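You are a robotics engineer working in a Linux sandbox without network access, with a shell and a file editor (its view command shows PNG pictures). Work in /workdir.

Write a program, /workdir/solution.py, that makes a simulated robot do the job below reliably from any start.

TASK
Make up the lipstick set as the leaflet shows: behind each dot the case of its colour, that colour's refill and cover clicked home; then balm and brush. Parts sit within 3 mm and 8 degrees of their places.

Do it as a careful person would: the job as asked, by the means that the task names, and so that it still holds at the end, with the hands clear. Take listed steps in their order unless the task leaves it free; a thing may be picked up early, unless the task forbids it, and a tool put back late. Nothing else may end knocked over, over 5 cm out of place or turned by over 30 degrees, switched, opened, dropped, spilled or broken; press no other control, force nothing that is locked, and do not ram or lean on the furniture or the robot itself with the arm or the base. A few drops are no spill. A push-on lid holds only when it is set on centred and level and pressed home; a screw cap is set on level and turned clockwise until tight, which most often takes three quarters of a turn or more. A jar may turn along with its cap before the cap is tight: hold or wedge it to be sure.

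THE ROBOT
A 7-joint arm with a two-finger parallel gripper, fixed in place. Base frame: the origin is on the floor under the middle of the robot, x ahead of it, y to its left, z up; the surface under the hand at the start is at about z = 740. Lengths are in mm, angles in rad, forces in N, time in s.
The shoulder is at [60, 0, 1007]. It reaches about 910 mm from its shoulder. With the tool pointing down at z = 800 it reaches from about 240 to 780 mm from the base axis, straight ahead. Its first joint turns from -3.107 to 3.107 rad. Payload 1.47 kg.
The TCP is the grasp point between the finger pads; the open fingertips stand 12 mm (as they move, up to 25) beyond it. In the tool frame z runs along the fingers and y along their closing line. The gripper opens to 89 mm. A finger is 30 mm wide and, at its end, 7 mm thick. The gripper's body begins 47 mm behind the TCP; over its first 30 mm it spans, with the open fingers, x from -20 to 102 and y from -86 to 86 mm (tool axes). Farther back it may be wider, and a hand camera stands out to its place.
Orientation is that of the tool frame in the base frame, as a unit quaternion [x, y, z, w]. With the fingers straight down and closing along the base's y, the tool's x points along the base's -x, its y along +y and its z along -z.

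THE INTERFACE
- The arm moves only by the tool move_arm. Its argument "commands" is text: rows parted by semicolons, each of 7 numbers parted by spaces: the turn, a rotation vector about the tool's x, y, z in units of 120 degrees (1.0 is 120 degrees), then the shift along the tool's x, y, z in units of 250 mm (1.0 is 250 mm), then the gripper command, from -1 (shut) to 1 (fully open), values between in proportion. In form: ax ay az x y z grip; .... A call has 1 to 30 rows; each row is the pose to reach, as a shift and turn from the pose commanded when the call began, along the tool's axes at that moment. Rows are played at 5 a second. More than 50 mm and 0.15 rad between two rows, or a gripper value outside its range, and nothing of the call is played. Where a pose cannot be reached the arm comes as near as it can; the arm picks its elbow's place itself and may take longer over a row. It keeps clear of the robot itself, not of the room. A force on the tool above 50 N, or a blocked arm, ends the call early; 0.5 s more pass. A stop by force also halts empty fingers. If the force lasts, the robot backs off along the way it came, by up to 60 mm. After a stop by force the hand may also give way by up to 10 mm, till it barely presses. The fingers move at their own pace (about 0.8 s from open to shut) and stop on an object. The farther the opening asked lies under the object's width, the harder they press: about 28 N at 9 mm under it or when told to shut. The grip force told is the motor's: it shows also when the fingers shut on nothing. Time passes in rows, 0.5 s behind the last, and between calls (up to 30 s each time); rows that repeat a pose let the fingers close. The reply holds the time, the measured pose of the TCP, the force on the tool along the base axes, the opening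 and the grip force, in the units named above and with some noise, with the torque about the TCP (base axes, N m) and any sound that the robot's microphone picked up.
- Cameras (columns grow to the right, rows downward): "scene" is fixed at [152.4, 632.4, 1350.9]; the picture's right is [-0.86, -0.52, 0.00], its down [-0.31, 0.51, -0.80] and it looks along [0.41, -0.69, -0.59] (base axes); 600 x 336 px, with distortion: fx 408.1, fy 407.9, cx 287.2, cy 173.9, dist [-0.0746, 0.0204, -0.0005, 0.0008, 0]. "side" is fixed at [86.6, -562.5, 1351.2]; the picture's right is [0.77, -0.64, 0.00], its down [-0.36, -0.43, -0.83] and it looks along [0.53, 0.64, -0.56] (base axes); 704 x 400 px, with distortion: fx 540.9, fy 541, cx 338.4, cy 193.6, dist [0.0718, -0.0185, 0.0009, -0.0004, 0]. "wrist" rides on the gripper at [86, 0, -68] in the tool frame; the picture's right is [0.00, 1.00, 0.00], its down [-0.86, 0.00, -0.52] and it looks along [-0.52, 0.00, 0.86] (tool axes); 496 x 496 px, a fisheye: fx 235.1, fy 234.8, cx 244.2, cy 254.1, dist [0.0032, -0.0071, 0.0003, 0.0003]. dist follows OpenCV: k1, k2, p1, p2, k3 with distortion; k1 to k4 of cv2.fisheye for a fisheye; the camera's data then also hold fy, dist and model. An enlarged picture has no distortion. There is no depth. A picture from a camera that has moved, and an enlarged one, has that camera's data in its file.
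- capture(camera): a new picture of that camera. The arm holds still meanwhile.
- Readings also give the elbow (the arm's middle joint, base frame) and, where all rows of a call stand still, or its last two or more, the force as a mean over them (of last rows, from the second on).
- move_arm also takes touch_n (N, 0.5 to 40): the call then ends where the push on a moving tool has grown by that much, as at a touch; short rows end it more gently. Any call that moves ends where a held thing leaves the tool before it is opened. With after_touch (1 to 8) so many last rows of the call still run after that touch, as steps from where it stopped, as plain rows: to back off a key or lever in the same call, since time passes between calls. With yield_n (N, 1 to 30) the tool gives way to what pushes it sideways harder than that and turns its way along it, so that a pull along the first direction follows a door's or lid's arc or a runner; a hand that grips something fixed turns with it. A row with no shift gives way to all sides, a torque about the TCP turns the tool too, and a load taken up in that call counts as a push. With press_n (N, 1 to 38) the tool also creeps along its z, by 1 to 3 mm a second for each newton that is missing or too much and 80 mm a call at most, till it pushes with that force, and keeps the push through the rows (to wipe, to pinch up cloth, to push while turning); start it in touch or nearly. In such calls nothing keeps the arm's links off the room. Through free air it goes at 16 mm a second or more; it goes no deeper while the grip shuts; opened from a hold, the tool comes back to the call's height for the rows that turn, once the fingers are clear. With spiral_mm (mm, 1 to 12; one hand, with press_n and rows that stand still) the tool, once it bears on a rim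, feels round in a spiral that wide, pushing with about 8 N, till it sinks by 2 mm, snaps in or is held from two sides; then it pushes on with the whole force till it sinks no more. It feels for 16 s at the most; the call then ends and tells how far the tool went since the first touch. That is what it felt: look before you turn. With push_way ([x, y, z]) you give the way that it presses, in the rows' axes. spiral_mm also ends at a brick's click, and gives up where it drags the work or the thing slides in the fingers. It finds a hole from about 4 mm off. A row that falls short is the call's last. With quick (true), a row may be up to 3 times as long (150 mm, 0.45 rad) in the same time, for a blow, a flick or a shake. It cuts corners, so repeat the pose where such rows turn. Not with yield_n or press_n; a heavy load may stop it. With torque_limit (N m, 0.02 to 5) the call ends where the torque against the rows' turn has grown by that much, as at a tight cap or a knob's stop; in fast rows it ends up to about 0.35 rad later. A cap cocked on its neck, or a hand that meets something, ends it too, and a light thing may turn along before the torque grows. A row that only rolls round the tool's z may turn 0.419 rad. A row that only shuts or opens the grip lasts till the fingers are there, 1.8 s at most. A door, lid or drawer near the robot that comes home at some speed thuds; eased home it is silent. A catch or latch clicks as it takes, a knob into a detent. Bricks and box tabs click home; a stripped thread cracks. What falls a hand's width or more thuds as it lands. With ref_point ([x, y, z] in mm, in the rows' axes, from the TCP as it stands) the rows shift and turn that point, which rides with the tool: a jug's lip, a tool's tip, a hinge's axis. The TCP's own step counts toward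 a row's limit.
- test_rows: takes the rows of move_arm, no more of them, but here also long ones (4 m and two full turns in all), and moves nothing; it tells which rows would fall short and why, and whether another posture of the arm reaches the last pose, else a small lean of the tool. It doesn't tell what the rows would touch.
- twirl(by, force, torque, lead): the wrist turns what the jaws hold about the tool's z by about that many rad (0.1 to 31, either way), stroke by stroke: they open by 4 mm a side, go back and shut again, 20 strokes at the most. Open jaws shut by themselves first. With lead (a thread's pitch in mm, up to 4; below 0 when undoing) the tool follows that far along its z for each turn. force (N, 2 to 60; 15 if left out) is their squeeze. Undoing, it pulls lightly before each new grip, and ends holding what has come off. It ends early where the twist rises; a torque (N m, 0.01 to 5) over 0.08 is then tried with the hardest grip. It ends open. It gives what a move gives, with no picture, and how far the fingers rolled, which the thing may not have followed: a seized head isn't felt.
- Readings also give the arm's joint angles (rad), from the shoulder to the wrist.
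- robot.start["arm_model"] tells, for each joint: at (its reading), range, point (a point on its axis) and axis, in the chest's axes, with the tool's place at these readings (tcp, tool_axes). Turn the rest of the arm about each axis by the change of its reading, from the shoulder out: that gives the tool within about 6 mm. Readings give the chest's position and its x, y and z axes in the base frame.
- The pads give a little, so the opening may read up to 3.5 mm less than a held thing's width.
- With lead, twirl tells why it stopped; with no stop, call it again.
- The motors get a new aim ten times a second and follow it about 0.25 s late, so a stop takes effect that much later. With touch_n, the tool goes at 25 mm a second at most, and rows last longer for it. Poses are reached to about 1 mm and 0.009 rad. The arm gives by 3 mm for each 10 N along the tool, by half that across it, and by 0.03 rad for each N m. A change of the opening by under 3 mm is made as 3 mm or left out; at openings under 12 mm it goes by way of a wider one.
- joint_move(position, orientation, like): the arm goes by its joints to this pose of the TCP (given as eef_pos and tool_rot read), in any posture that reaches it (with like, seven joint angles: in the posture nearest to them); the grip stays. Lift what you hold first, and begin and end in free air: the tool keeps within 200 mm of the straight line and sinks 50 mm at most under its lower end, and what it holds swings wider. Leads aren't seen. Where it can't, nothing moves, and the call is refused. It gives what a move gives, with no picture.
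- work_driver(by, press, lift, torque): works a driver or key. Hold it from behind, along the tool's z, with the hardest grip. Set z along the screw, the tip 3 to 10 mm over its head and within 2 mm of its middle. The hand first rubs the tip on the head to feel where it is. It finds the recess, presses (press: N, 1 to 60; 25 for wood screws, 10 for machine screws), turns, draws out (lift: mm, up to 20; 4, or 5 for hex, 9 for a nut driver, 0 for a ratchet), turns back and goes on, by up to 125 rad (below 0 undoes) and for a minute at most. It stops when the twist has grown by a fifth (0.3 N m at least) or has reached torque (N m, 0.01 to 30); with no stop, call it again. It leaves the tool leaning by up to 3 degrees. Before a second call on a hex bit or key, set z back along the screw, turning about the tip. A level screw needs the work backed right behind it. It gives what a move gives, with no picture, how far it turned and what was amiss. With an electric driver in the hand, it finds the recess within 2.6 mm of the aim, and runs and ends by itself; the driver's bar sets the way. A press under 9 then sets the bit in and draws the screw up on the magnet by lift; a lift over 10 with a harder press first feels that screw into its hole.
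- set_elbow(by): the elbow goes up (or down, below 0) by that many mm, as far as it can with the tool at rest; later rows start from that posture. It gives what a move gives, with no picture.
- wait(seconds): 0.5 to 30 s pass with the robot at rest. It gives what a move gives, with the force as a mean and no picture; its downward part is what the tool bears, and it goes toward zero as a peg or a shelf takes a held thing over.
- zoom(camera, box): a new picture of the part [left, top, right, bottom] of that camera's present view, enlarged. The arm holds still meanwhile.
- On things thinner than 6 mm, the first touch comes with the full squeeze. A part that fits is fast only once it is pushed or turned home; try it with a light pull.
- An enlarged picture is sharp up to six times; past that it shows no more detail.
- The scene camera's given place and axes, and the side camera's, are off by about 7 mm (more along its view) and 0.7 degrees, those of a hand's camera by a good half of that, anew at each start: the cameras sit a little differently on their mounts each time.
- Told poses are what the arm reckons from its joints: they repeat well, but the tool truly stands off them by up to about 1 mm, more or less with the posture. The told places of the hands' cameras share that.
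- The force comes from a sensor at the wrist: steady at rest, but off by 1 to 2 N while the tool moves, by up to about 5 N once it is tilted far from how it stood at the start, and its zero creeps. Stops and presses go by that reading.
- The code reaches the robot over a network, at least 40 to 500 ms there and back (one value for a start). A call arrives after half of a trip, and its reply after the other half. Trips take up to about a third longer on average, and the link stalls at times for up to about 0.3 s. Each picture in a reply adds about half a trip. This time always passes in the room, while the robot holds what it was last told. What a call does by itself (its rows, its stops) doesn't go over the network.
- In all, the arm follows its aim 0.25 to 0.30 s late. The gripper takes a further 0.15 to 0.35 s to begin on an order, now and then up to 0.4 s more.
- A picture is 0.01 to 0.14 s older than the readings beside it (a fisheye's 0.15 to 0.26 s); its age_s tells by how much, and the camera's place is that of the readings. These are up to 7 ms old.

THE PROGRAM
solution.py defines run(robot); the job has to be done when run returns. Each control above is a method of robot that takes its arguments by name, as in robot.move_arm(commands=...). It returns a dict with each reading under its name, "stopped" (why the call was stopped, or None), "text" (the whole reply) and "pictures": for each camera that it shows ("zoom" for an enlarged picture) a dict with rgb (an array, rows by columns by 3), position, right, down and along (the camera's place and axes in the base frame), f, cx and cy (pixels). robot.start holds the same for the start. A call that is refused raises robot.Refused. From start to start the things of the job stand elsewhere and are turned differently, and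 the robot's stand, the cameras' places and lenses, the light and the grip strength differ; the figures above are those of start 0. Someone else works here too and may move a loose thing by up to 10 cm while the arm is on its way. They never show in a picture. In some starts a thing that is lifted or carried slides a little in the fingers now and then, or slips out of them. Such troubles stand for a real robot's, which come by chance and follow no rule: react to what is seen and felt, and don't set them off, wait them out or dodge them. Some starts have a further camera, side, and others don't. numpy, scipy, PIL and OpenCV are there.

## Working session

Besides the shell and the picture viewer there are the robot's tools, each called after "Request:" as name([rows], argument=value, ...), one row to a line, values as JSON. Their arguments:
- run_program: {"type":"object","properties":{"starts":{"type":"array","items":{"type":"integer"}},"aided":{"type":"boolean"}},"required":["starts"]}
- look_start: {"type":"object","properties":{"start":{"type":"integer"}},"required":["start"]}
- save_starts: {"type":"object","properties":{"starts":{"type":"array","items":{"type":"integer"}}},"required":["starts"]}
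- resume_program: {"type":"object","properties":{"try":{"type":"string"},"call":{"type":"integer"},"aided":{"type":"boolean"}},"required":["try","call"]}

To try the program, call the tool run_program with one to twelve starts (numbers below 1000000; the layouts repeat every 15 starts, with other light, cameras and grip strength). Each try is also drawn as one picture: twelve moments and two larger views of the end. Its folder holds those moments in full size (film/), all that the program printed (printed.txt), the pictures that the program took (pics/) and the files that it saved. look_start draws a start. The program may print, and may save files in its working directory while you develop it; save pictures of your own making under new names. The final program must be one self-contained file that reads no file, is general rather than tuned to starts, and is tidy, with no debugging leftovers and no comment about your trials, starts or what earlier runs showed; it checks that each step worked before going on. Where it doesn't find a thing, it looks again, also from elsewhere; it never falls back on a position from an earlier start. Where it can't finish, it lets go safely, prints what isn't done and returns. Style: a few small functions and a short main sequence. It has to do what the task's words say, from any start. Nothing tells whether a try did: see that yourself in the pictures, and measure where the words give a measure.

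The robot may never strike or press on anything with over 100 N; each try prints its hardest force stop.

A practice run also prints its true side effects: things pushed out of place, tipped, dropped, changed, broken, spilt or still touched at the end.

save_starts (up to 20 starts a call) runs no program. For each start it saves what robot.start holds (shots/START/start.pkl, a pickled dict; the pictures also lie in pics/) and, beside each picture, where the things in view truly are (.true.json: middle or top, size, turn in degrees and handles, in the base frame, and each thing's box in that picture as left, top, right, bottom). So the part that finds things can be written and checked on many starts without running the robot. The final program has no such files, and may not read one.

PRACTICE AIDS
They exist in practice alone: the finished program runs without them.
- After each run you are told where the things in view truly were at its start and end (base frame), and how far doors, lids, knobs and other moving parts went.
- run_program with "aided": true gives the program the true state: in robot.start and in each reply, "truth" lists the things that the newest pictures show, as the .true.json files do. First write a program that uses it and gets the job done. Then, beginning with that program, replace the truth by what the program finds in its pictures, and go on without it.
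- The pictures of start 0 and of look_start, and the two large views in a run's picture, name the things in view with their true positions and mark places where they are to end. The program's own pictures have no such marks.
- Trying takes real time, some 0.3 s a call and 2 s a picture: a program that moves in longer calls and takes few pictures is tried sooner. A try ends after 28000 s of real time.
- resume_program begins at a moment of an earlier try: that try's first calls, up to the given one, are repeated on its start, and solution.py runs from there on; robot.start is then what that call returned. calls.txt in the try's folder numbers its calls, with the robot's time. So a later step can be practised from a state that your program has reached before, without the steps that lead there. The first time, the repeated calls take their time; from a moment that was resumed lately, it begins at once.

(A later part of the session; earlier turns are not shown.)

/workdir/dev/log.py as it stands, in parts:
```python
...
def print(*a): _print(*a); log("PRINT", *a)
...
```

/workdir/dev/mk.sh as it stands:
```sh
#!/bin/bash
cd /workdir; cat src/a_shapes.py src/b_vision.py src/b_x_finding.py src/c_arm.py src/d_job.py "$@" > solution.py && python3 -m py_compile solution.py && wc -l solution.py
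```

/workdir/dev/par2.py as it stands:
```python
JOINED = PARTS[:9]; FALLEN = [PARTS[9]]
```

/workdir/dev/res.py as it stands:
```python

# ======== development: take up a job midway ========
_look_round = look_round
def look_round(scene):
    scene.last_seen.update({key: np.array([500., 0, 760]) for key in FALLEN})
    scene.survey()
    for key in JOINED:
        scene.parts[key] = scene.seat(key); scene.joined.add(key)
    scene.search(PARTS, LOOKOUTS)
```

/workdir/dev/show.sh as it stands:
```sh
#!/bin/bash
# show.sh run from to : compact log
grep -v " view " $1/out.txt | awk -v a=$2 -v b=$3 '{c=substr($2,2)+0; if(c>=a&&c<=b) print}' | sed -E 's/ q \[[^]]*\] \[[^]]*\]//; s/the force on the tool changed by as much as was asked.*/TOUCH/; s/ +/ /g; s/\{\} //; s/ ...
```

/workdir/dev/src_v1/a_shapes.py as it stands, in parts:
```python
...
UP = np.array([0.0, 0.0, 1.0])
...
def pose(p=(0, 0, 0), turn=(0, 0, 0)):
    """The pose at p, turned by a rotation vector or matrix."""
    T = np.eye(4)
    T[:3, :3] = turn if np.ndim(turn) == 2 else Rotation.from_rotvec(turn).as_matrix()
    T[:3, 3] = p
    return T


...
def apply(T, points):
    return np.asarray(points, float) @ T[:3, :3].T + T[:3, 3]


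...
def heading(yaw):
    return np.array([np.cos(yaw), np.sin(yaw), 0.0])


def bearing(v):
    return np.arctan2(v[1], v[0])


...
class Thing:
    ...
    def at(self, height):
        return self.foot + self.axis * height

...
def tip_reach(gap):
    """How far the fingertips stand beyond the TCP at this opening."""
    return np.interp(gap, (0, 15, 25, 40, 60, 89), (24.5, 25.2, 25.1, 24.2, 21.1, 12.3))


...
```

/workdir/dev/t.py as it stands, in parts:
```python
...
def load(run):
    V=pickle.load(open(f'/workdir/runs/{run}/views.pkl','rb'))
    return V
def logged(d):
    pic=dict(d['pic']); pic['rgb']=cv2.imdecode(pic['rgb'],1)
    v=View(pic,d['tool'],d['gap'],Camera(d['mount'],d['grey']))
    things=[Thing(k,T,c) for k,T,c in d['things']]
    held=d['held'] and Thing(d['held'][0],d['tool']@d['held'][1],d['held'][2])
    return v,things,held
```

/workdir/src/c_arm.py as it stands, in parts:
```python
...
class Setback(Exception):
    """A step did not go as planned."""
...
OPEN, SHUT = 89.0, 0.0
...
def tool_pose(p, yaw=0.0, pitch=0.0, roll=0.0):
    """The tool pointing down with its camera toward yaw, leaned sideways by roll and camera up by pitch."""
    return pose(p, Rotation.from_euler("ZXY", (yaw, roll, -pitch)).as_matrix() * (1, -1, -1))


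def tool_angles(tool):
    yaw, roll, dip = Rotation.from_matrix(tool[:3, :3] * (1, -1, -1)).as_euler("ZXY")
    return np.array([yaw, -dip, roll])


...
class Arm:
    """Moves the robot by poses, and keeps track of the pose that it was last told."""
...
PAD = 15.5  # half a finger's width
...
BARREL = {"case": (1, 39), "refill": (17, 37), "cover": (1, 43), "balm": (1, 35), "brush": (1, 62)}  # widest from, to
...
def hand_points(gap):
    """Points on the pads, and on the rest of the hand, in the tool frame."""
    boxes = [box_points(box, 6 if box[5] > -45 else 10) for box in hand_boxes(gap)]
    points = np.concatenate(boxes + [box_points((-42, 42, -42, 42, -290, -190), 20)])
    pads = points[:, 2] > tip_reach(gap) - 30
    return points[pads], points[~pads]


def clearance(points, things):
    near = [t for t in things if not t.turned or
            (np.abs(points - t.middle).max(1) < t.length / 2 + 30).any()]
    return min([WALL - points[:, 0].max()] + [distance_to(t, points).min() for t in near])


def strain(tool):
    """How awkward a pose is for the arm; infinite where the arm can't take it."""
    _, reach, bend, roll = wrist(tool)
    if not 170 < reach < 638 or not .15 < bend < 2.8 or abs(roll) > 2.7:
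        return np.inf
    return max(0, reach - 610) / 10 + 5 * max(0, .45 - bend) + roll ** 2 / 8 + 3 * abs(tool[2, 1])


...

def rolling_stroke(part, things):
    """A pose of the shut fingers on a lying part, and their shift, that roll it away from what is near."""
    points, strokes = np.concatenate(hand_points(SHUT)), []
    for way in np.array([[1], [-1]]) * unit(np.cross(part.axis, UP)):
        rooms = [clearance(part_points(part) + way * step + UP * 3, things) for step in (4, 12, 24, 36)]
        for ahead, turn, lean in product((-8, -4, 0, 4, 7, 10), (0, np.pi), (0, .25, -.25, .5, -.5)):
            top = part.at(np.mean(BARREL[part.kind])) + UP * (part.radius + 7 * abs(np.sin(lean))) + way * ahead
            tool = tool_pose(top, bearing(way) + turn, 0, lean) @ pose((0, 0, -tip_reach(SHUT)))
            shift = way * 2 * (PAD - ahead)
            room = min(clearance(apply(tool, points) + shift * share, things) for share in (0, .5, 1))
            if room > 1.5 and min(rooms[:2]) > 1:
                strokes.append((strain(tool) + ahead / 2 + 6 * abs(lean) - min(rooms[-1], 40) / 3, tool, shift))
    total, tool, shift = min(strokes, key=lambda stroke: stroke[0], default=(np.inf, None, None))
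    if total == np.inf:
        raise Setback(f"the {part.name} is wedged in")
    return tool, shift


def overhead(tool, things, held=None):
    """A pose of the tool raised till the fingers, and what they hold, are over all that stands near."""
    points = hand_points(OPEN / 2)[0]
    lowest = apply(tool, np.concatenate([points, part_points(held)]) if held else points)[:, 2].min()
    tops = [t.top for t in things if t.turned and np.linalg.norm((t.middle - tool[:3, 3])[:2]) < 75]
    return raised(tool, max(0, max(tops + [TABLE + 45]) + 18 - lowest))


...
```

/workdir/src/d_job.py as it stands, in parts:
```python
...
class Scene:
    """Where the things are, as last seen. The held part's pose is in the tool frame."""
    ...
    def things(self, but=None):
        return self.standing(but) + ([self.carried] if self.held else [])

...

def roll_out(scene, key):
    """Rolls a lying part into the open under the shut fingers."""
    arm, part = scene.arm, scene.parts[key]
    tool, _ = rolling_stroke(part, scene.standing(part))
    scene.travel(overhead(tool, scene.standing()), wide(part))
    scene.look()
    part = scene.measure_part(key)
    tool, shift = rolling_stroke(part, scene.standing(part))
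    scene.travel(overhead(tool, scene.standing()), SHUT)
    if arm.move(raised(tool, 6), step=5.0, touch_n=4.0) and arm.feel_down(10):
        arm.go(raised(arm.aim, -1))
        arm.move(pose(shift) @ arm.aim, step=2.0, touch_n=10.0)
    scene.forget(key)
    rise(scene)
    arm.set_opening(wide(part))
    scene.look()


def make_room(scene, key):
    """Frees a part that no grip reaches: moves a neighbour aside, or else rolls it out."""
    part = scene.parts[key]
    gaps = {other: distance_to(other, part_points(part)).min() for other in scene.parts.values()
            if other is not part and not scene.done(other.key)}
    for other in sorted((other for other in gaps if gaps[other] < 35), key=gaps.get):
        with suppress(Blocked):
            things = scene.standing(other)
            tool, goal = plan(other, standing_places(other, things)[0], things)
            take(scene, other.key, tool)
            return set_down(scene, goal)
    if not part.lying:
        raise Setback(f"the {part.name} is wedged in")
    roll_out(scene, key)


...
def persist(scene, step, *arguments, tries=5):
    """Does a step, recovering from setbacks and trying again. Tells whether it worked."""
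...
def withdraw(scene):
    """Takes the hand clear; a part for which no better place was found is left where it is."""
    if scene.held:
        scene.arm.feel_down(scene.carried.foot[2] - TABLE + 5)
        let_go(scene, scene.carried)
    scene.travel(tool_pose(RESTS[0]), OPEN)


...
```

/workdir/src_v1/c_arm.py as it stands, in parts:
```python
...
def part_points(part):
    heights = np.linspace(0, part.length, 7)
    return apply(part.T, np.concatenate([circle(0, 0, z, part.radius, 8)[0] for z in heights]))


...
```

View /workdir/v/a.png

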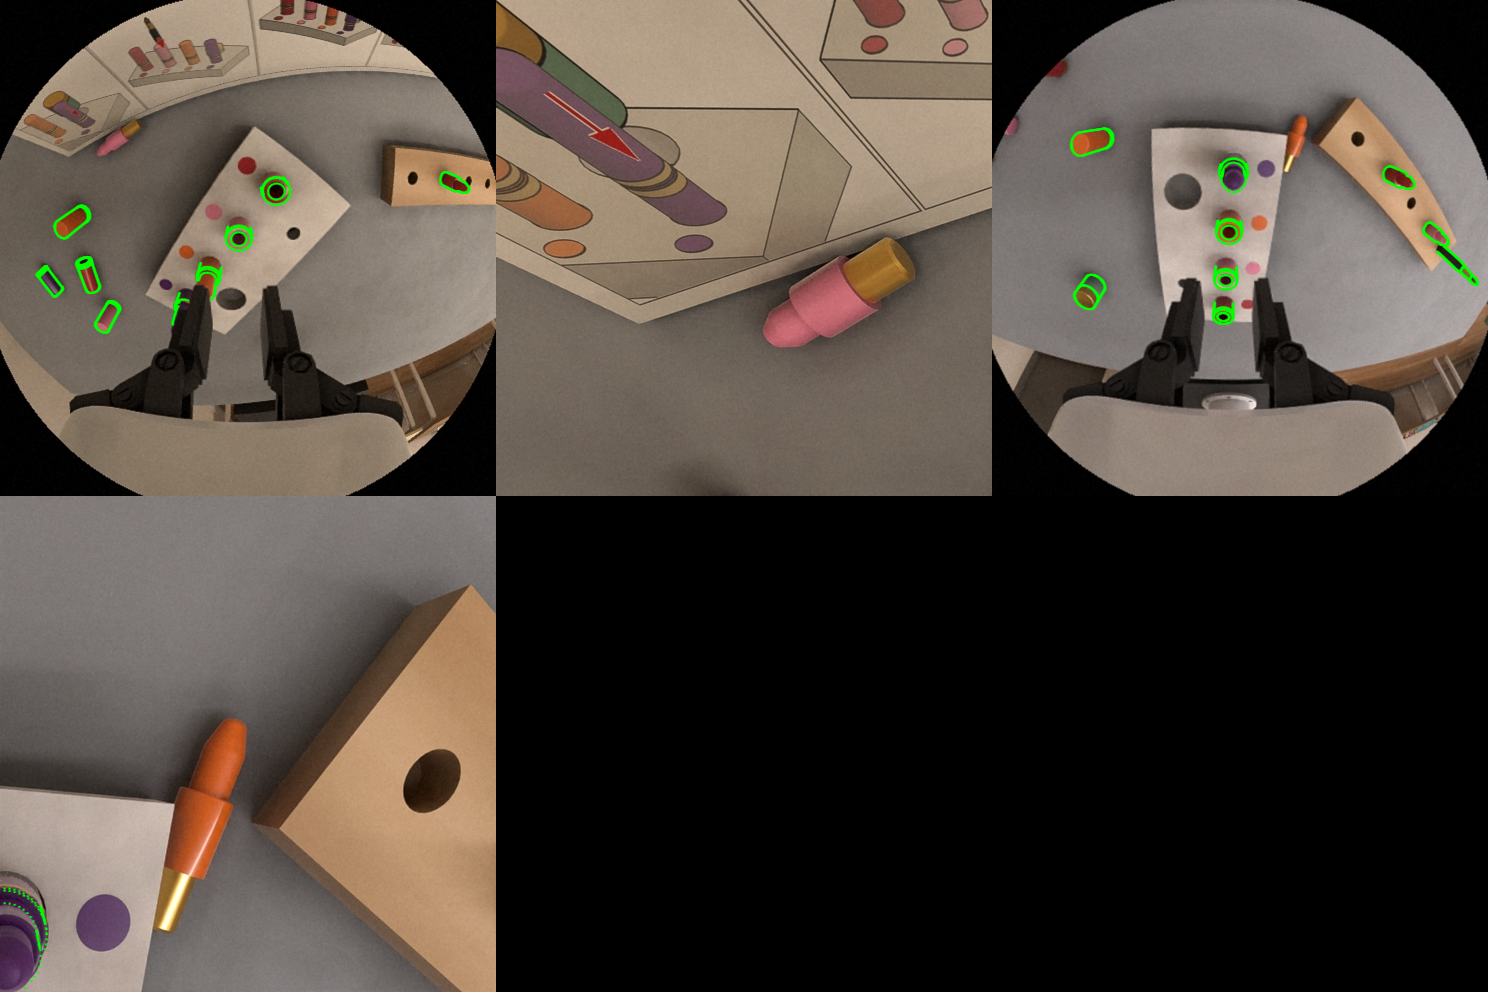

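```bash
cd /workdir && python3 - <<'E'
p='src/c_arm.py'; s=open(p).read()
a=s.index('def rolling_stroke'); b=s.index('def overhead')
s=s[:a]+'''def freeing_stroke(part, things):
    """A pose of the shut fingers on a lying part, and their shift, that roll or drag it into the open."""
    points, strokes = np.concatenate(hand_points(SHUT)), []
    top = part.at(np.mean(BARREL[part.kind])) + UP * part.radius
    for quarter, side in product(range(4), (1, -1)):
        way, rolls = heading(bearing(part.axis) + quarter * np.pi / 2), quarter % 2
        rooms = [clearance(part_points(part) + way * step + UP * 3, things) for step in (4, 12, 24, 36)]
        aheads, pitches = ((-8, -4, 0, 4, 7, 10), (0, .12, -.12, .24, -.24)) if rolls else ((0, 7, 14, 20), [0])
        for ahead, pitch, lean in product(aheads, pitches, (0, .25, -.25, .5, -.5)):
            tool = tool_pose(top + UP * 7 * abs(np.sin(lean)), bearing(way * side), pitch, lean)
            tool = tool @ pose((ahead * side, 0, -tip_reach(SHUT)))
            shift = (PAD - ahead) * (way + side * tool[:3, 0]) if rolls else way * 35
            total = strain(tool) + ahead / 2 + 6 * abs(lean) + 20 * abs(pitch) - min(rooms[-1], 40) / 3
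            strokes += [(total + 8 * (not rolls), tool, shift)] * (min(rooms[:2]) > rolls - .5)
    for total, tool, shift in sorted(strokes, key=lambda stroke: stroke[0]):
        room = min(clearance(apply(tool, points) + shift * share, things) for share in (0, .5, 1))
        if total < np.inf and room > 1.5:
            return tool, shift
    raise Setback(f"the {part.name} is wedged in")


'''+s[b:]
open(p,'w').write(s)
p='src/d_job.py'; s=open(p).read()
s=s.replace('rolling_stroke','freeing_stroke').replace('roll_out','draw_out').replace('"""Rolls a lying part into the open under the shut fingers."""','"""Rolls or drags a lying part into the open under the shut fingers."""').replace('or else rolls it out','or else draws it out')
open(p,'w').write(s)
E
sed -i 's/rolling_stroke/freeing_stroke/' dev/t7.py dev/t10.py; cat > dev/t12.py <<'E'
exec(open('/workdir/dev/t.py').read())
for a in sys.argv[1:]:
    run,c,kind,col=a.split(':')
    d=[d for d in load(run) if d['calls']>int(c)][0]; v,things,held=logged(d)
    p=[t for t in things if t.key==(kind,col)][0]; things.remove(p); t0=time.time()
    try: tool,shift=freeing_stroke(p,things); print(p.middle,p.axis,tool[:3,3],np.degrees(tool_angles(tool)),shift,time.time()-t0)
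    except Setback as e:
        print(e,time.time()-t0)
        for q in range(4):
            way=heading(bearing(p.axis)+q*np.pi/2); print(way,np.array([clearance(part_points(p)+way*s+UP*3,things) for s in (0,4,12,24,36)]))
E
python3 dev/t12.py 027_start115:325:refill:pink 027_start117:408:refill:orange
```

```text
Traceback (most recent call last):
  File "/workdir/dev/t12.py", line 6, in <module>
    try: tool,shift=freeing_stroke(p,things); print(p.middle,p.axis,tool[:3,3],np.degrees(tool_angles(tool)),shift,time.time()-t0)
                    ~~~~~~~~~~~~~~^^^^^^^^^^
  File "/workdir/src/c_arm.py", line 364, in freeing_stroke
    strokes += [(total + 8 * (not rolls), tool, shift)] * (min(rooms[:2]) > rolls - .5)
               ~~~~~~~~~~~~~~~~~~~~~~~~~~~~~~~~~~~~~~~~~^~~~~~~~~~~~~~~~~~~~~~~~~~~~~~~
TypeError: can't multiply sequence by non-int of type 'numpy.bool'
```

```bash
cd /workdir && python3 - <<'E'
p='src/c_arm.py'; s=open(p).read()
s=s.replace('''            strokes += [(total + 8 * (not rolls), tool, shift)] * (min(rooms[:2]) > rolls - .5)
''','''            if min(rooms[:2]) > (1 if rolls else -1.5):
                strokes.append((total + 8 * (not rolls), tool, shift))
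''')
open(p,'w').write(s)
E
python3 dev/t12.py 027_start115:325:refill:pink 027_start117:408:refill:orange
```

```text
[775.55 152.83 748.  ] [-0.16  0.99  0.  ] [771.78 163.71 781.07] [-170.6   -13.75   28.65] [-37.56  -8.47  -4.07] 0.44957566261291504
[589.59 -67.43 747.83] [ 0.96 -0.27  0.05] [602.56 -71.14 780.3 ] [-15.95  -0.     0.  ] [33.65 -9.62  0.  ] 0.2925858497619629
```

```bash
cd /workdir && cat >> dev/res.py <<'E'
def _run(robot):
    scene = Scene(Arm(robot))
    persist(scene, look_round, tries=3)
    for key in FALLEN: persist(scene, put_in_place, key)
    withdraw(scene)
E
echo 'JOINED = PARTS[:6]; FALLEN = [PARTS[6]]' > dev/par2.py; dev/mk.sh dev/log.py dev/par2.py dev/res.py
```

```text
1818 solution.py
```

Request:
resume_program(try="027_start115", call=324, aided=true)

```text
start 115: the program ran to its end; ended at 808 s after 133 calls; force stops 0; side effects: none; picture: runs/028_start115/film.png
truly, at the start (base frame, mm): lipstick stand middle [634.0, 73.0, 755.0], turned 130.0 degrees; red lipstick case middle [517.0, 284.0, 760.0], turned -99.0 degrees; pink lipstick case middle [491.0, 125.0, 760.0], turned -99.0 degrees; orange lipstick case middle [531.0, 327.0, 760.0], turned -93.0 degrees; purple lipstick case middle [591.0, 219.0, 760.0], turned 142.0 degrees; lip brush middle [648.0, -319.0, 795.0], turned -98.0 degrees; lip balm pot middle [452.0, 46.0, 758.0], turned -9.0 degrees; red lipstick refill middle [667.0, -170.0, 775.0], turned -98.0 degrees; red lipstick cover middle [642.0, 277.0, 750.0], turned -17.0 degrees; pink lipstick refill middle [654.0, -269.0, 775.0], turned -98.0 degrees; pink lipstick cover middle [578.0, 280.0, 762.0], turned -83.0 degrees; orange lipstick refill middle [674.0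, -121.0, 775.0], turned -98.0 degrees; orange lipstick cover middle [719.0, 241.0, 762.0], turned -93.0 degrees; purple lipstick refill middle [661.0, -220.0, 775.0], turned -98.0 degrees; purple lipstick cover middle [650.0, 370.0, 750.0], turned 9.0 degrees
truly, at the end (base frame, mm): lipstick stand middle [634.0, 73.0, 755.0], turned 130.0 degrees; red lipstick case middle [693.0, 25.0, 772.0], turned -145.0 degrees; pink lipstick case middle [661.0, 63.0, 772.0], turned -155.0 degrees; orange lipstick case middle [629.0, 102.0, 772.0], turned -85.0 degrees; purple lipstick case middle [597.0, 140.0, 772.0], turned -178.0 degrees; lip brush middle [647.0, -319.0, 795.0], turned -97.0 degrees; lip balm pot middle [452.0, 46.0, 758.0], turned -9.0 degrees; red lipstick refill middle [667.0, -170.0, 775.0], turned -97.0 degrees; red lipstick cover middle [642.0, 277.0, 750.0], turned -17.0 degrees; pink lipstick refill middle [661.0, 63.0, 803.0], turned -108.0 degrees; pink lipstick cover middle [578.0, 280.0, 762.0], turned -83.0 degrees; orange lipstick refill middle [629.0, 102.0, 803.0], turned -85.0 degrees; orange lipstick cover middle [719.0, 241.0, 762.0], turned -93.0 degrees; purple lipstick refill middle [597.0, 140.0, 803.0], turned -22.0 degrees; purple lipstick cover middle [650.0, 370.0, 750.0], turned 9.0 degrees; refill holder middle [660.0, -220.0, 752.0], turned -97.0 degrees
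c35 no grip reaches the pink refill
c46 no grip reaches the pink refill
c58 no grip reaches the pink refill
clock 808 cpu 48 views 48
```

```bash
cd /workdir && echo 'JOINED = PARTS[:5]; FALLEN = [PARTS[5]]' > dev/par2.py; dev/mk.sh dev/log.py dev/par2.py dev/res.py
```

```text
1818 solution.py
```

Request:
resume_program(try="027_start117", call=407, aided=true)

```text
start 117: the program ran to its end; ended at 1256 s after 125 calls; force stops 0; side effects: none; picture: runs/029_start117/film.png
truly, at the start (base frame, mm): lipstick stand middle [496.0, 8.0, 755.0], turned -4.0 degrees; red lipstick case middle [470.0, 348.0, 760.0], turned -76.0 degrees; pink lipstick case middle [529.0, 161.0, 760.0], turned -115.0 degrees; orange lipstick case middle [456.0, 307.0, 760.0], turned -84.0 degrees; purple lipstick case middle [578.0, 209.0, 760.0], turned 113.0 degrees; lip brush middle [490.0, -289.0, 795.0], turned -124.0 degrees; lip balm pot middle [443.0, 113.0, 758.0], turned -32.0 degrees; red lipstick refill middle [574.0, -164.0, 775.0], turned -124.0 degrees; red lipstick cover middle [698.0, 171.0, 762.0], turned -59.0 degrees; pink lipstick refill middle [518.0, -247.0, 775.0], turned -124.0 degrees; pink lipstick cover middle [661.0, 271.0, 750.0], turned 65.0 degrees; orange lipstick refill middle [602.0, -123.0, 775.0], turned -124.0 degrees; orange lipstick cover middle [603.0, 118.0, 762.0], turned -97.0 degrees; purple lipstick refill middle [546.0, -206.0, 775.0], turned -124.0 degrees; purple lipstick cover middle [630.0, 325.0, 762.0], turned -51.0 degrees
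truly, at the end (base frame, mm): lipstick stand middle [496.0, 8.0, 755.0], turned -4.0 degrees; red lipstick case middle [421.0, -1.0, 772.0], turned 168.0 degrees; pink lipstick case middle [471.0, -5.0, 772.0], turned 63.0 degrees; orange lipstick case middle [520.0, -8.0, 772.0], turned -126.0 degrees; purple lipstick case middle [570.0, -12.0, 772.0], turned -144.0 degrees; lip brush middle [490.0, -289.0, 795.0], turned -124.0 degrees; lip balm pot middle [420.0, 181.0, 758.0], turned 62.0 degrees; red lipstick refill middle [574.0, -164.0, 775.0], turned -124.0 degrees; red lipstick cover middle [698.0, 171.0, 762.0], turned -59.0 degrees; pink lipstick refill middle [518.0, -247.0, 775.0], turned -124.0 degrees; pink lipstick cover middle [661.0, 271.0, 750.0], turned 65.0 degrees; orange lipstick refill middle [589.0, -65.0, 748.0], turned -104.0 degrees; orange lipstick cover middle [603.0, 118.0, 762.0], turned -97.0 degrees; purple lipstick refill middle [570.0, -12.0, 803.0], turned 70.0 degrees; purple lipstick cover middle [630.0, 325.0, 762.0], turned -51.0 degrees; refill holder middle [546.0, -206.0, 752.0], turned -124.0 degrees
c36 no grip reaches the orange refill
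c52 no grip reaches the orange refill
c64 no grip reaches the orange refill
clock 1256 cpu 92 views 56
```

```bash
cd /workdir && dev/show.sh runs/028_start115 35 70 170 | grep -v " mv [0-9]* \[" | head -32; echo; dev/show.sh runs/029_start117 36 76 170 | grep -v " mv [0-9]* \["| head -30; cat runs/029_start117/printed.txt
```

```text
 611.5 c35 seen brush [ 646.24 -319.28 795.51] [0. 0. 1.] True [559.61 0.65 0.93] err [-0.76 -0.28 0.51] tilt 0
 611.5 c35 SETBACK no grip reaches the pink refill
 628.9 c39 seen pink refill [775.87 153.74 748. ] [-0.16 0.99 0. ] True [864.69 0.88 0.95] err [-0.13 -0.26 0. ] tilt 90
 634.9 c41 mv 12 {touch_n: 4.0} [771.4 164.4 786.7] [-170.8 -13.8 28.8] F [ 0.5 -0.3 -0.2] g 0.0 22.7 
 636.7 c42 mv 6 {touch_n: 3.5} [772.1 164.8 779.4] [-171. -14. 28.8] F [-0.2 -0.5 2.6] g 0.0 22.6 
 636.7 c42 forget (refill, pink)
 639.8 c46 seen pink refill [775.71 153.9 748. ] [-0.15 0.99 0. ] True [878.21 0.88 0.96] err [-0.29 -0.1 0. ] tilt 90
 639.8 c46 SETBACK no grip reaches the pink refill
 654.6 c50 seen pink refill [775.46 153. 748. ] [-0.15 0.99 0. ] True [825.56 0.86 0.93] err [-0.54 -1. 0. ] tilt 90
 667.4 c53 mv 12 {touch_n: 4.0} [772. 163.9 787.3] [-171.4 -13.4 28.5] F [ 0.5 -0.3 0.1] g 0.0 23.1 
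 669.2 c54 mv 6 {touch_n: 3.5} [772.4 164. 779.5] [-171.4 -13.5 28.5] F [-0.1 -0.3 2.8] g 0.0 23.0 
 669.2 c54 forget (refill, pink)
 672.4 c58 seen pink refill [775.71 153.93 748. ] [-0.15 0.99 0. ] True [878.58 0.88 0.96] err [-0.29 -0.07 0. ] tilt 90
 672.4 c58 SETBACK no grip reaches the pink refill
 687.3 c62 seen pink refill [776.02 152.62 748. ] [-0.15 0.99 0. ] True [817.91 0.86 0.91] err [ 0.02 -1.38 0. ] tilt 90
 693.7 c64 mv 12 {touch_n: 4.0} [766.3 156.2 785.6] [ 8.6 13.8 -14.5] F [ 0.4 -0.1 -0.1] g 0.0 22.2 
 695.7 c65 mv 6 {touch_n: 3.5} [766.6 156.3 779. ] [ 8.5 14. -14.5] F [ 0.2 -0.1 0.5] g 0.0 22.6 stopped in row 6: TOUCH
 700.0 c67 mv 13 {touch_n: 10.0} [744.4 152.8 776. ] [ 8.4 14.1 -14.5] F [-0.1 0.3 2.3] g 0.0 22.8 
 700.0 c67 forget (refill, pink)

1001.3 c36 seen brush [ 602.64 -125.67 795.51] [0. 0. 1.] True [156.16 0.37 0.78] err [112.64 163.33 0.51] tilt 0
1001.3 c36 SETBACK no grip reaches the orange refill
1019.9 c38 forget (brush, )
1019.9 c39 seen brush [614.08 -7.34 760.56] [ 0.03 -0.95 0.32] False [-492.69 0.35 0.28] err [124.08 281.66 -34.44] tilt 0
1019.9 c40 seen brush [629.67 -84.43 796.81] [0.22 0.18 0.96] False [-225.63 0.34 0.36] err [139.67 204.57 1.81] tilt 0
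1019.9 c42 seen brush [ 491.32 -289.21 795.51] [0. 0. 1.] True [873.81 0.83 0.99] err [ 1.32 -0.21 0.51] tilt 0
1019.9 c43 seen orange refill [589.28 -66.66 748. ] [ 0.96 -0.28 0. ] True [827.15 0.87 0.97] err [ 0.28 -0.66 0. ] tilt 90
1042.0 c45 mv 19 {touch_n: 4.0} [607.6 -72. 786.4] [-16.6 -0.1 0.2] F [ 0.7 -0.4 0.3] g 0.0 23.2 
1044.2 c46 mv 6 {touch_n: 3.5} [608.5 -71.9 779.5] [-16.6 -0.1 0.2] F [ 0.5 -0.2 0.8] g 0.0 22.3 stopped in row 6: TOUCH
1050.5 c48 mv 19 {touch_n: 10.0} [641.4 -81.6 778.4] [-16.4 -0.1 0.2] F [ 0.5 -0.4 0.4] g 0.0 22.3 
1050.5 c48 forget (refill, orange)
1054.4 c52 seen orange refill [589.25 -66.4 748. ] [ 0.97 -0.25 0. ] True [766.62 0.89 0.97] err [-0.75 -0.4 0. ] tilt 90
1054.4 c52 SETBACK no grip reaches the orange refill
1065.0 c55 seen orange refill [589.81 -66.72 748. ] [ 0.97 -0.25 0. ] True [846.32 0.88 0.96] err [-0.19 -0.72 0. ] tilt 90
1074.0 c57 mv 18 {touch_n: 4.0} [608.4 -71.4 786. ] [-14.7 0.1 0.2] F [ 0.4 -0.4 0.7] g 0.0 22.7 
1076.2 c58 mv 6 {touch_n: 3.5} [609.4 -71.6 779.9] [-14.7 0.2 0.1] F [ 0. -0.7 0.9] g 0.0 22.2 stopped in row 6: TOUCH
1082.5 c60 mv 19 {touch_n: 10.0} [643.2 -80.8 778.5] [-14.7 0.2 0.1] F [ 0. -0.6 0.4] g 0.0 22.2 
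1082.5 c60 forget (refill, orange)
1086.3 c64 seen orange refill [589.91 -66.92 748. ] [ 0.97 -0.25 0. ] True [760.31 0.88 0.98] err [-0.09 -0.92 0. ] tilt 90
1086.3 c64 SETBACK no grip reaches the orange refill
1097.1 c67 seen orange refill [590.04 -66.49 748. ] [ 0.97 -0.25 0. ] True [832.34 0.88 0.95] err [ 0.04 -0.49 0. ] tilt 90
1106.1 c69 mv 18 {touch_n: 4.0} [609.3 -71.4 786.5] [-14.7 0.2 0.1] F [ 0. -0.4 0.5] g 0.0 22.5 
1108.3 c70 mv 6 {touch_n: 3.5} [609.6 -71.1 779.8] [-14.7 0.2 0.1] F [ 0.3 -0.5 1.3] g 0.0 22.5 stopped in row 6: TOUCH
1114.5 c72 mv 19 {touch_n: 10.0} [643.6 -79.9 778.7] [-14.7 0.2 0.1] F [ 0. -0.2 0.3] g 0.0 22.1 
1114.5 c72 forget (refill, orange)
1118.5 c76 seen orange refill [589.79 -66.72 748. ] [ 0.97 -0.25 0. ] True [757.63 0.88 0.97] err [-0.21 -0.72 0. ] tilt 90
1118.5 c76 SETBACK no grip reaches the orange refill
c36 no grip reaches the orange refill
c52 no grip reaches the orange refill
c64 no grip reaches the orange refill
clock 1256 cpu 92 views 56
```

```bash
cd /workdir; ls; wc -l src/*; cat dev/mk.sh; cat src/d_job.py
```

```text
__pycache__
dev
pics
runs
shots
solution.py
src
src_v1
start0
v
  253 src/a_shapes.py
  247 src/b_vision.py
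  295 src/b_x_finding.py
  417 src/c_arm.py
  524 src/d_job.py
 1736 total
#!/bin/bash
cd /workdir; cat src/a_shapes.py src/b_vision.py src/b_x_finding.py src/c_arm.py src/d_job.py "$@" > solution.py && python3 -m py_compile solution.py && wc -l solution.py


# ---------------------------------------------------------------- keeping track of the table

UPRIGHT = tool_pose((540, 0, 1080))  # here the upper arm stands upright, and can turn round freely
LOOKOUTS = [tool_pose((540, y, 925), 0, .26) for y in (390, 130, -130, -390)]
OTHER_LOOKOUTS = [tool_pose((x, y, 905), yaw, .2) for x, yaw in ((600, 1.57), (440, -1.57))
                  for y in (-360, -120, 120, 360)]
CLICK_LIMIT = 20.0
FINDERS = {"stand": find_stand, "holder": find_holder}


class Scene:
    """Where the things are, as last seen. The held part's pose is in the tool frame."""

    def __init__(self, arm):
        self.arm, self.camera = arm, Camera(NOMINAL_MOUNT)
        self.lens = arm.robot.start["pictures"]["wrist"]
        self.fixtures, self.parts, self.held, self.taken = {}, {}, None, None
        self.colours, self.joined, self.last_seen = None, set(), {}

    @property
    def stand(self):
        return self.fixtures["stand"]

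    @property
    def carried(self):
        return self.held.moved(self.arm.tool)

    def standing(self, but=None):
        return [t for t in (*self.fixtures.values(), *self.parts.values()) if t is not but]

    def things(self, but=None):
        return self.standing(but) + ([self.carried] if self.held else [])

    def seat(self, key):
        """A part as it is to end."""
        kind, colour = key
        x, y, _ = HOLES[self.colours.index(colour) if colour else {"balm": 4, "brush": 5}[kind]]
        return Thing(kind, pose(apply(self.stand.T, (x, y, STAND_FLOOR + ON_CASE.get(kind, 0)))), colour)

    def ready_for(self, key):
        """Whether the part that comes under this one is in place."""
        below = {"refill": "case", "cover": "refill"}.get(key[0])
        return not below or self.done((below, key[1]))

    def seated(self, key):
        if key not in self.parts or not self.ready_for(key):
            return False
        part, seat = self.parts[key], self.seat(key)
        return (abs(part.foot - seat.foot) < (8, 8, 3.5)).all() and part.axis[2] > .99

    def done(self, key):
        return key in self.joined or key[0] not in ON_CASE and self.seated(key)

    def view(self, picture):
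        return View(picture, self.arm.tool, self.arm.gap, self.camera)

    def capture(self):
        return self.view(self.arm.call("capture", camera="wrist")["pictures"]["wrist"])

    def zoom(self, point, radius):
        whole = self.view(self.lens)
        size = np.array(whole.shape[::-1])
        half = np.clip(radius / whole.pixel_size(point), size[0] / 12, size[0] / 3)
        centre = np.clip(whole.project(point), half + 1, size - half - 1)
        box = [float(value) for value in (*(centre - half), *(centre + half))]
        return self.view(self.arm.call("zoom", camera="wrist", box=box)["pictures"]["zoom"])

    def travel(self, tool, opening=None):
        """Goes to a pose over the things; an empty hand takes on the opening on its way."""
        arm, things = self.arm, self.standing()
        if opening is not None:
            arm.opening = opening
        gap = 2 * self.held.radius if self.held else round(max(arm.gap, arm.opening))
        if arm.twisted and not arm.straighten():
            arm.move(*clear_route(arm.aim, UPRIGHT, things, gap, self.held))
            arm.straighten()
        arm.go(*clear_route(arm.aim, tool, things, gap, self.held))

    def shift(self, old, new):
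        """Notes that the stand or the holder is elsewhere, with all that is in it."""
        if old:
            motion = new.T @ inverse(old.T)
            if old.kind == "holder" and motion[0, 0] < 0:
                motion = motion @ turned_about(old.foot, UP * np.pi)
            self.parts.update({key: part.moved(motion) for key, part in self.parts.items()
                               if under(part.foot, [old]) and part.foot[2] > TABLE + 3})
        self.fixtures[new.kind] = new

    def locate(self, views, kind):
        """Searches pictures for the stand or the holder. Tells whether it is there."""
        old, new = self.fixtures.get(kind), FINDERS[kind](views)
        others = [t for t in self.things(old) if not old or not under(t.foot, [old])]
        new = new and fit(views, new, others, ON_TABLE, (6, 4, 2, 1))
        if not new or not confirmed(views, new, others, .35, 40):
            return False
        self.shift(old, new)
        return True

    def follow(self, view, kind):
        """Checks that the stand or the holder is where it was, if the picture shows that place well."""
        old = self.fixtures.get(kind)
        if not old or np.linalg.norm(old.middle - view.eye) > 300 or not view.shows(old.middle, 30):
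            return
        others = self.things(old)
        new = fit([view], old, others, ON_TABLE, (3, 2, 1))
        found, total = support([view], new, others)
        if total > 60 and found < .4 * total:
            if not self.locate([view], kind):
                raise Lost(f"the {kind} is not where it was")
        elif total > 60 and apart(old.T, new.T)[0] + 100 * apart(old.T, new.T)[1] > 2.5:
            self.shift(old, new)

    def forget(self, key):
        if key in self.parts:
            self.last_seen[key] = self.parts.pop(key).middle

    def identify(self, view):
        """Takes a closer look at what may be a missing part."""
        loose = [key for key in PARTS if not self.done(key) and not (self.held and self.held.key == key)]
        for paint in dict.fromkeys(body_paint(*key) for key in loose):
            kin, tried = [key for key in loose if body_paint(*key) == paint], []
            for point in sightings(view, paint, self.things()):
                if all(key in self.parts for key in kin) or any(np.linalg.norm(point - p) < 22 for p in tried):
                    continue
                close = self.zoom(point, 75 if paint == "black" else 48)
                fallen = [key for key in kin if key in self.last_seen and key not in self.parts]
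                part = recognise(close, point, kin, fallen, self.things())
                tried.append(point)
                if part:
                    self.parts[part.key] = part
                    tried.append(part.middle)

    def look(self):
        """Takes a picture and brings what is known up to date with it."""
        view = self.capture()
        for kind in FINDERS:
            self.follow(view, kind)
        for key, part in list(self.parts.items()):
            if key not in self.joined and vanished(view, part, self.things(part)):
                self.forget(key)
        self.identify(view)

    def views_from(self, tools):
        views = []
        for tool in tools:
            self.travel(tool, None if self.held else OPEN)
            views.append(self.capture())
        return views

    def over_stand(self, height):
        x, y, z = self.stand.foot
        return np.clip(x, 420, 590), y, z + height

    def learn_stand(self, views):
        """Calibrates the camera on the stand, and reads the dots."""
        views = views + self.views_from([tool_pose(self.over_stand(145), yaw) for yaw in (-1.4, 0, 1.4)])
        self.fixtures["stand"] = calibrate(self.camera, views, self.stand)
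        self.colours = dot_colours(views, self.stand)

    def survey(self):
        """Looks over the whole table for the stand, the holder and the leaflet."""
        views, colours = [], self.colours
        for tools in (LOOKOUTS, OTHER_LOOKOUTS[4:]):
            views += self.views_from(tools)
            if self.camera.grey is None:
                self.camera.grey = table_grey(views)
            stand = find_stand(views)
            leaflet = stand and find_leaflet(views, stand)
            if leaflet:
                self.fixtures["leaflet"] = leaflet
            if stand and not self.colours:
                self.fixtures["stand"] = stand
                self.learn_stand(views)
            found = [self.locate(views, kind) for kind in FINDERS]
            if all(found) and leaflet:
                return
        if not found[0]:
            self.colours = colours
            raise Lost("the stand is not to be seen")

    def search(self, keys, tools):
        """Looks from one pose after another till these parts are found."""
        for tool in tools:
            if any(key not in self.parts for key in keys):
                self.travel(tool, OPEN)
                self.look()

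    def find(self, key):
        if key not in self.parts:
            near = self.last_seen.get(key, self.stand.foot)
            for tools in (LOOKOUTS, OTHER_LOOKOUTS):
                self.search([key], sorted(tools, key=lambda tool: np.linalg.norm(tool[:3, 3] - near)))
        if key not in self.parts:
            raise Setback("it is not to be seen")
        return self.parts[key]

    def measure_part(self, key):
        """Fits a resting part in an enlarged picture."""
        part = self.parts.get(key)
        if part:
            others = self.things(part)
            view = self.zoom(part.middle, part.length / 2 + 20)
            part = best_fit(view, [part], others)[1]
            if part and convincing(view, part, others):
                self.parts[key] = part
                return part
            self.forget(key)
        raise Setback("it is not where it was")

    def check_seated(self, key):
        """Checks in an enlarged picture that a part is in its seat."""
        seat, others = self.seat(key), self.things(self.parts[key])
        view = self.zoom(seat.middle, seat.length / 2 + 20)
        if not convincing(view, fit([view], seat, others, (1, 1, .3, 0, 0, 0)), others):
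            self.forget(key)
            raise Setback("it is not in its seat")

    def hold(self, part):
        """Notes a part as held, at its pose in the base frame."""
        self.held = self.taken = part.moved(inverse(self.arm.tool))

    def measure_grip(self, view):
        """Fits the held part, which may have slid between the pads."""
        part, has_slid = fit_held(view, self.taken.moved(self.arm.tool), self.standing())
        self.held = part.moved(inverse(self.arm.tool))
        if has_slid:
            self.taken = self.held

    def measure_seat(self, view, key):
        """Fits the stand, and the case if a part is to go on it. Gives the middle of the opening."""
        kind, colour = key
        others = self.things(self.stand)
        stand = fit([view], self.stand, others, (2, 2, 0, 0, 0, .01), (2, 1, .6))
        if not confirmed([view], stand, others, .45, 8):
            raise Setback("the stand is not where it was")
        self.shift(self.stand, stand)
        if kind not in ON_CASE:
            return self.seat(key).at(stand.length - STAND_FLOOR)
        others = self.things(self.parts.get(("case", colour)))
        case = fit([view], self.seat(("case", colour)), others, (.5, .5, 0, 0, 0, 0), (1.5, 1, .6))
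        if not confirmed([view], case, others, .35):
            raise Setback("its case is not where it was")
        return case.at(case.length if kind == "refill" else ON_CASE["refill"] + SLEEVE_TOP)


# ---------------------------------------------------------------- handling a part

def holding(scene):
    return 1.1 * scene.held.radius < scene.arm.gap < 2 * scene.held.radius + 2


def check_grip(scene):
    if not holding(scene):
        raise Setback("it is not in the fingers")


def rise(scene):
    scene.arm.go(overhead(scene.arm.aim, scene.standing(), scene.held))


def squared(grip):
    """A part, in the tool frame, as the closing pads bring it between them."""
    turn = turned_about(grip.middle, np.cross(grip.axis, unit(grip.axis * (1, 0, 1))))
    return grip.moved(pose((0, -grip.middle[1], 0)) @ turn)


def take(scene, key, tool):
    """Goes over a part, looks again, and grips it."""
    arm, planned = scene.arm, scene.parts[key]
    scene.travel(overhead(tool, scene.standing()), wide(planned))
    scene.look()
    part = scene.measure_part(key)
    tool = part.T @ inverse(planned.T) @ tool
    if apart(part.T, planned.T)[0] > 10 or cost(tool, part, scene.standing(part)) == np.inf:
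        raise Setback("things have moved")
    back = unit(UP - tool[:3, 1] * tool[2, 1])  # upward between the pads
    near = pose(back * min(30, arm.aim[2, 3] - tool[2, 3])) @ tool
    arm.go(raised(near, arm.aim[2, 3] - near[2, 3]))
    if arm.move(near, pose(back * 6) @ tool, step=5.0, touch_n=4.0) and not arm.move(tool, step=2.0, touch_n=3.5):
        arm.go(raised(arm.aim, .8))
    if apart(arm.aim, tool)[0] > 3.5:
        raise Setback("the fingers met something")
    scene.hold(squared(part.moved(inverse(arm.tool))).moved(arm.tool))
    scene.forget(key)
    arm.set_opening(SHUT)
    check_grip(scene)


def let_go(scene, part):
    """Opens the fingers, leaving the held part at a pose, and rises clear."""
    scene.held, scene.parts[part.key] = None, part
    scene.arm.set_opening(wide(part))
    rise(scene)


def pose_for(scene, goal):
    """The pose of the tool that has the held part just short of a goal, if there is room for the hand."""
    total, tool = best_pose(goal.moved(pose(UP * 2.5)), inverse(scene.held.T), scene.standing(), True)
    return tool if total < np.inf else None


def carry(scene, goal_of):
    """Brings the held part over its goal, and follows the goal if that has moved meanwhile."""
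    for _ in range(3):
        goal = goal_of()
        tool = pose_for(scene, goal)
        if tool is None:
            raise Setback("there is no room for the hand")
        over = overhead(tool, scene.standing(), scene.held)
        rise(scene)
        scene.travel(over)
        check_grip(scene)
        try:
            scene.look()
        except Lost:
            scene.survey()
        if max(apart(goal.T, goal_of().T)[0], apart(scene.arm.aim, over)[0]) < 4:
            if cost(tool, scene.held.moved(tool), scene.standing()) < np.inf:
                scene.measure_grip(scene.zoom(scene.carried.middle, goal.length / 2 + 18))
                return
    raise Setback("its place keeps changing")


def hold_over(scene, point, axis=UP):
    """Brings the held part's foot sideways and then down to a point, with its axis set right."""
    arm, part = scene.arm, scene.carried
    turn = np.cross(part.axis, axis)
    turn *= np.linalg.norm(turn) > .02
    over = pose((point - part.foot) * (1, 1, 0)) @ turned_about(part.foot, turn) @ arm.tool
    free = arm.move(over, raised(over, point[2] - part.foot[2]), step=5.0, touch_n=4.0)
    for _ in range(3):
        off = (point - scene.carried.foot) * (1, 1, 0)
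        if free and np.linalg.norm(off) > .4:
            free = arm.move(pose(.7 * off) @ arm.aim, touch_n=4.0)
    check_grip(scene)


def set_down(scene, goal):
    """Leaves the held part on the table."""
    arm = scene.arm
    carry(scene, lambda: goal)
    hold_over(scene, goal.foot + UP * 10, goal.axis)
    touched = arm.feel_down(scene.carried.foot[2] - goal.foot[2] + 6)
    check_grip(scene)
    arm.go(raised(arm.aim, .3 * touched))
    middle = scene.carried.middle
    let_go(scene, part_at(*goal.key, (*middle[:2], goal.middle[2]), goal.axis))


def put_aside(scene):
    """Leaves the held part on the table in any posture that the grip allows."""
    for goal in resting_places(scene.carried, scene.standing()):
        if pose_for(scene, goal) is not None:
            return set_down(scene, goal)
    raise Setback(f"there is no place for the {scene.held.name}")


def enter(scene, key):
    """Lines the held part up with its seat and lowers it in."""
    arm, seat = scene.arm, scene.seat(key)
    hold_over(scene, seat.at(45 if key[0] == "cover" else 27))
    for attempt, aside in enumerate((0, 0, .8, -.8, 0)):
        view = scene.zoom((scene.carried.at(20) + seat.at(18)) / 2, 45)
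        scene.measure_grip(view)
        mouth = scene.measure_seat(view, key)
        hold_over(scene, mouth + UP * 2.5 + aside * unit(arm.aim[:3, 0] * (1, 1, 0)))
        arm.feel_down(scene.carried.foot[2] - seat.foot[2] + 3)
        check_grip(scene)
        short = scene.carried.foot[2] - mouth[2]
        if 1 < abs(short) < 8:
            scene.hold(scene.carried.moved(pose(-UP * short)))
        if attempt and abs(short) < 4:
            arm.feel_round(3.0)
        if scene.carried.foot[2] < mouth[2] - 8:
            return
        arm.go(raised(arm.aim, max(0, mouth[2] + 7 - scene.carried.foot[2])))
    raise Setback("it does not go in")


def push_home(scene, key, again):
    """Leaves the held part at the bottom of its seat; a refill or a cover is pressed till it clicks."""
    arm, seat = scene.arm, scene.seat(key)
    if scene.carried.foot[2] > seat.foot[2] + 4:
        arm.feel_down(scene.carried.foot[2] - seat.foot[2])
    try:
        if key[0] in ON_CASE:
            force = arm.press(CLICK_LIMIT)
            if "snap" in arm.heard or again and force > CLICK_LIMIT:
                scene.joined |= {key, ("case", key[1])}
    finally:
        let_go(scene, seat)
    if key not in scene.joined:
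        scene.check_seated(key)


def draw_out(scene, key):
    """Rolls or drags a lying part into the open under the shut fingers."""
    arm, part = scene.arm, scene.parts[key]
    tool, _ = freeing_stroke(part, scene.standing(part))
    scene.travel(overhead(tool, scene.standing()), wide(part))
    scene.look()
    part = scene.measure_part(key)
    tool, shift = freeing_stroke(part, scene.standing(part))
    scene.travel(overhead(tool, scene.standing()), SHUT)
    if arm.move(raised(tool, 6), step=5.0, touch_n=4.0) and arm.feel_down(10):
        arm.go(raised(arm.aim, -1))
        arm.move(pose(shift) @ arm.aim, step=2.0, touch_n=10.0)
    scene.forget(key)
    rise(scene)
    arm.set_opening(wide(part))
    scene.look()


def make_room(scene, key):
    """Frees a part that no grip reaches: moves a neighbour aside, or else draws it out."""
    part = scene.parts[key]
    gaps = {other: distance_to(other, part_points(part)).min() for other in scene.parts.values()
            if other is not part and not scene.done(other.key)}
    for other in sorted((other for other in gaps if gaps[other] < 35), key=gaps.get):
        with suppress(Blocked):
            things = scene.standing(other)
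            tool, goal = plan(other, standing_places(other, things)[0], things)
            take(scene, other.key, tool)
            return set_down(scene, goal)
    if not part.lying:
        raise Setback(f"the {part.name} is wedged in")
    draw_out(scene, key)


def advance(scene, key):
    """One move of a part: into its seat, or into a posture from which it can get there."""
    part, seat = scene.find(key), scene.seat(key)
    if scene.done(key):
        return
    in_seat = scene.seated(key)
    try:
        tool, goal = plan(part, seat, scene.standing(part))
    except Blocked:
        return make_room(scene, key)
    take(scene, key, tool)
    if goal is not seat:
        return set_down(scene, goal)
    if not in_seat:
        carry(scene, lambda: scene.seat(key))
        enter(scene, key)
    push_home(scene, key, again=in_seat)


def recover(scene):
    """After a setback: frees the hand and rises clear."""
    arm = scene.arm
    if scene.held and holding(scene):
        put_aside(scene)
    elif scene.held:
        scene.last_seen[scene.held.key] = scene.carried.middle
        arm.opening, scene.held = wide(scene.held), None
        arm.wait(3)
    rise(scene)
    scene.look()


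def persist(scene, step, *arguments, tries=5):
    """Does a step, recovering from setbacks and trying again. Tells whether it worked."""
    trouble = None
    for _ in range(tries):
        try:
            if isinstance(trouble, Lost):
                scene.survey()
            if trouble or scene.held:
                recover(scene)
            step(scene, *arguments)
            return True
        except Setback as setback:
            trouble = setback
    print(f"Giving up for now: {trouble}")
    return False


# ---------------------------------------------------------------- the job

def look_round(scene):
    scene.survey()
    scene.search(PARTS, LOOKOUTS)


def put_in_place(scene, key):
    for _ in range(7):
        if scene.ready_for(key) and not scene.done(key):
            advance(scene, key)


def inspect(scene):
    """Looks at the stand from two sides, forgetting what is no longer in its place."""
    for yaw in (-.7, .7):
        scene.travel(tool_pose(scene.over_stand(165), yaw), OPEN)
        scene.look()


def withdraw(scene):
    """Takes the hand clear; a part for which no better place was found is left where it is."""
    if scene.held:
        scene.arm.feel_down(scene.carried.foot[2] - TABLE + 5)
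        let_go(scene, scene.carried)
    scene.travel(tool_pose(RESTS[0]), OPEN)


def run(robot):
    scene = Scene(Arm(robot))
    left = PARTS
    if persist(scene, look_round, tries=3):
        for _ in range(2):
            for kind in PROFILES:
                for key in 2 * [key for key in PARTS if key[0] == kind]:
                    persist(scene, put_in_place, key)
            persist(scene, inspect, tries=2)
            left = [key for key in PARTS if not scene.done(key)]
            if not left:
                break
    with suppress(Setback):
        withdraw(scene)
    names = [f"{colour} {kind}".strip() for kind, colour in left]
    print("Not done: " + ", ".join(names) if left else "The set is made up.")
```

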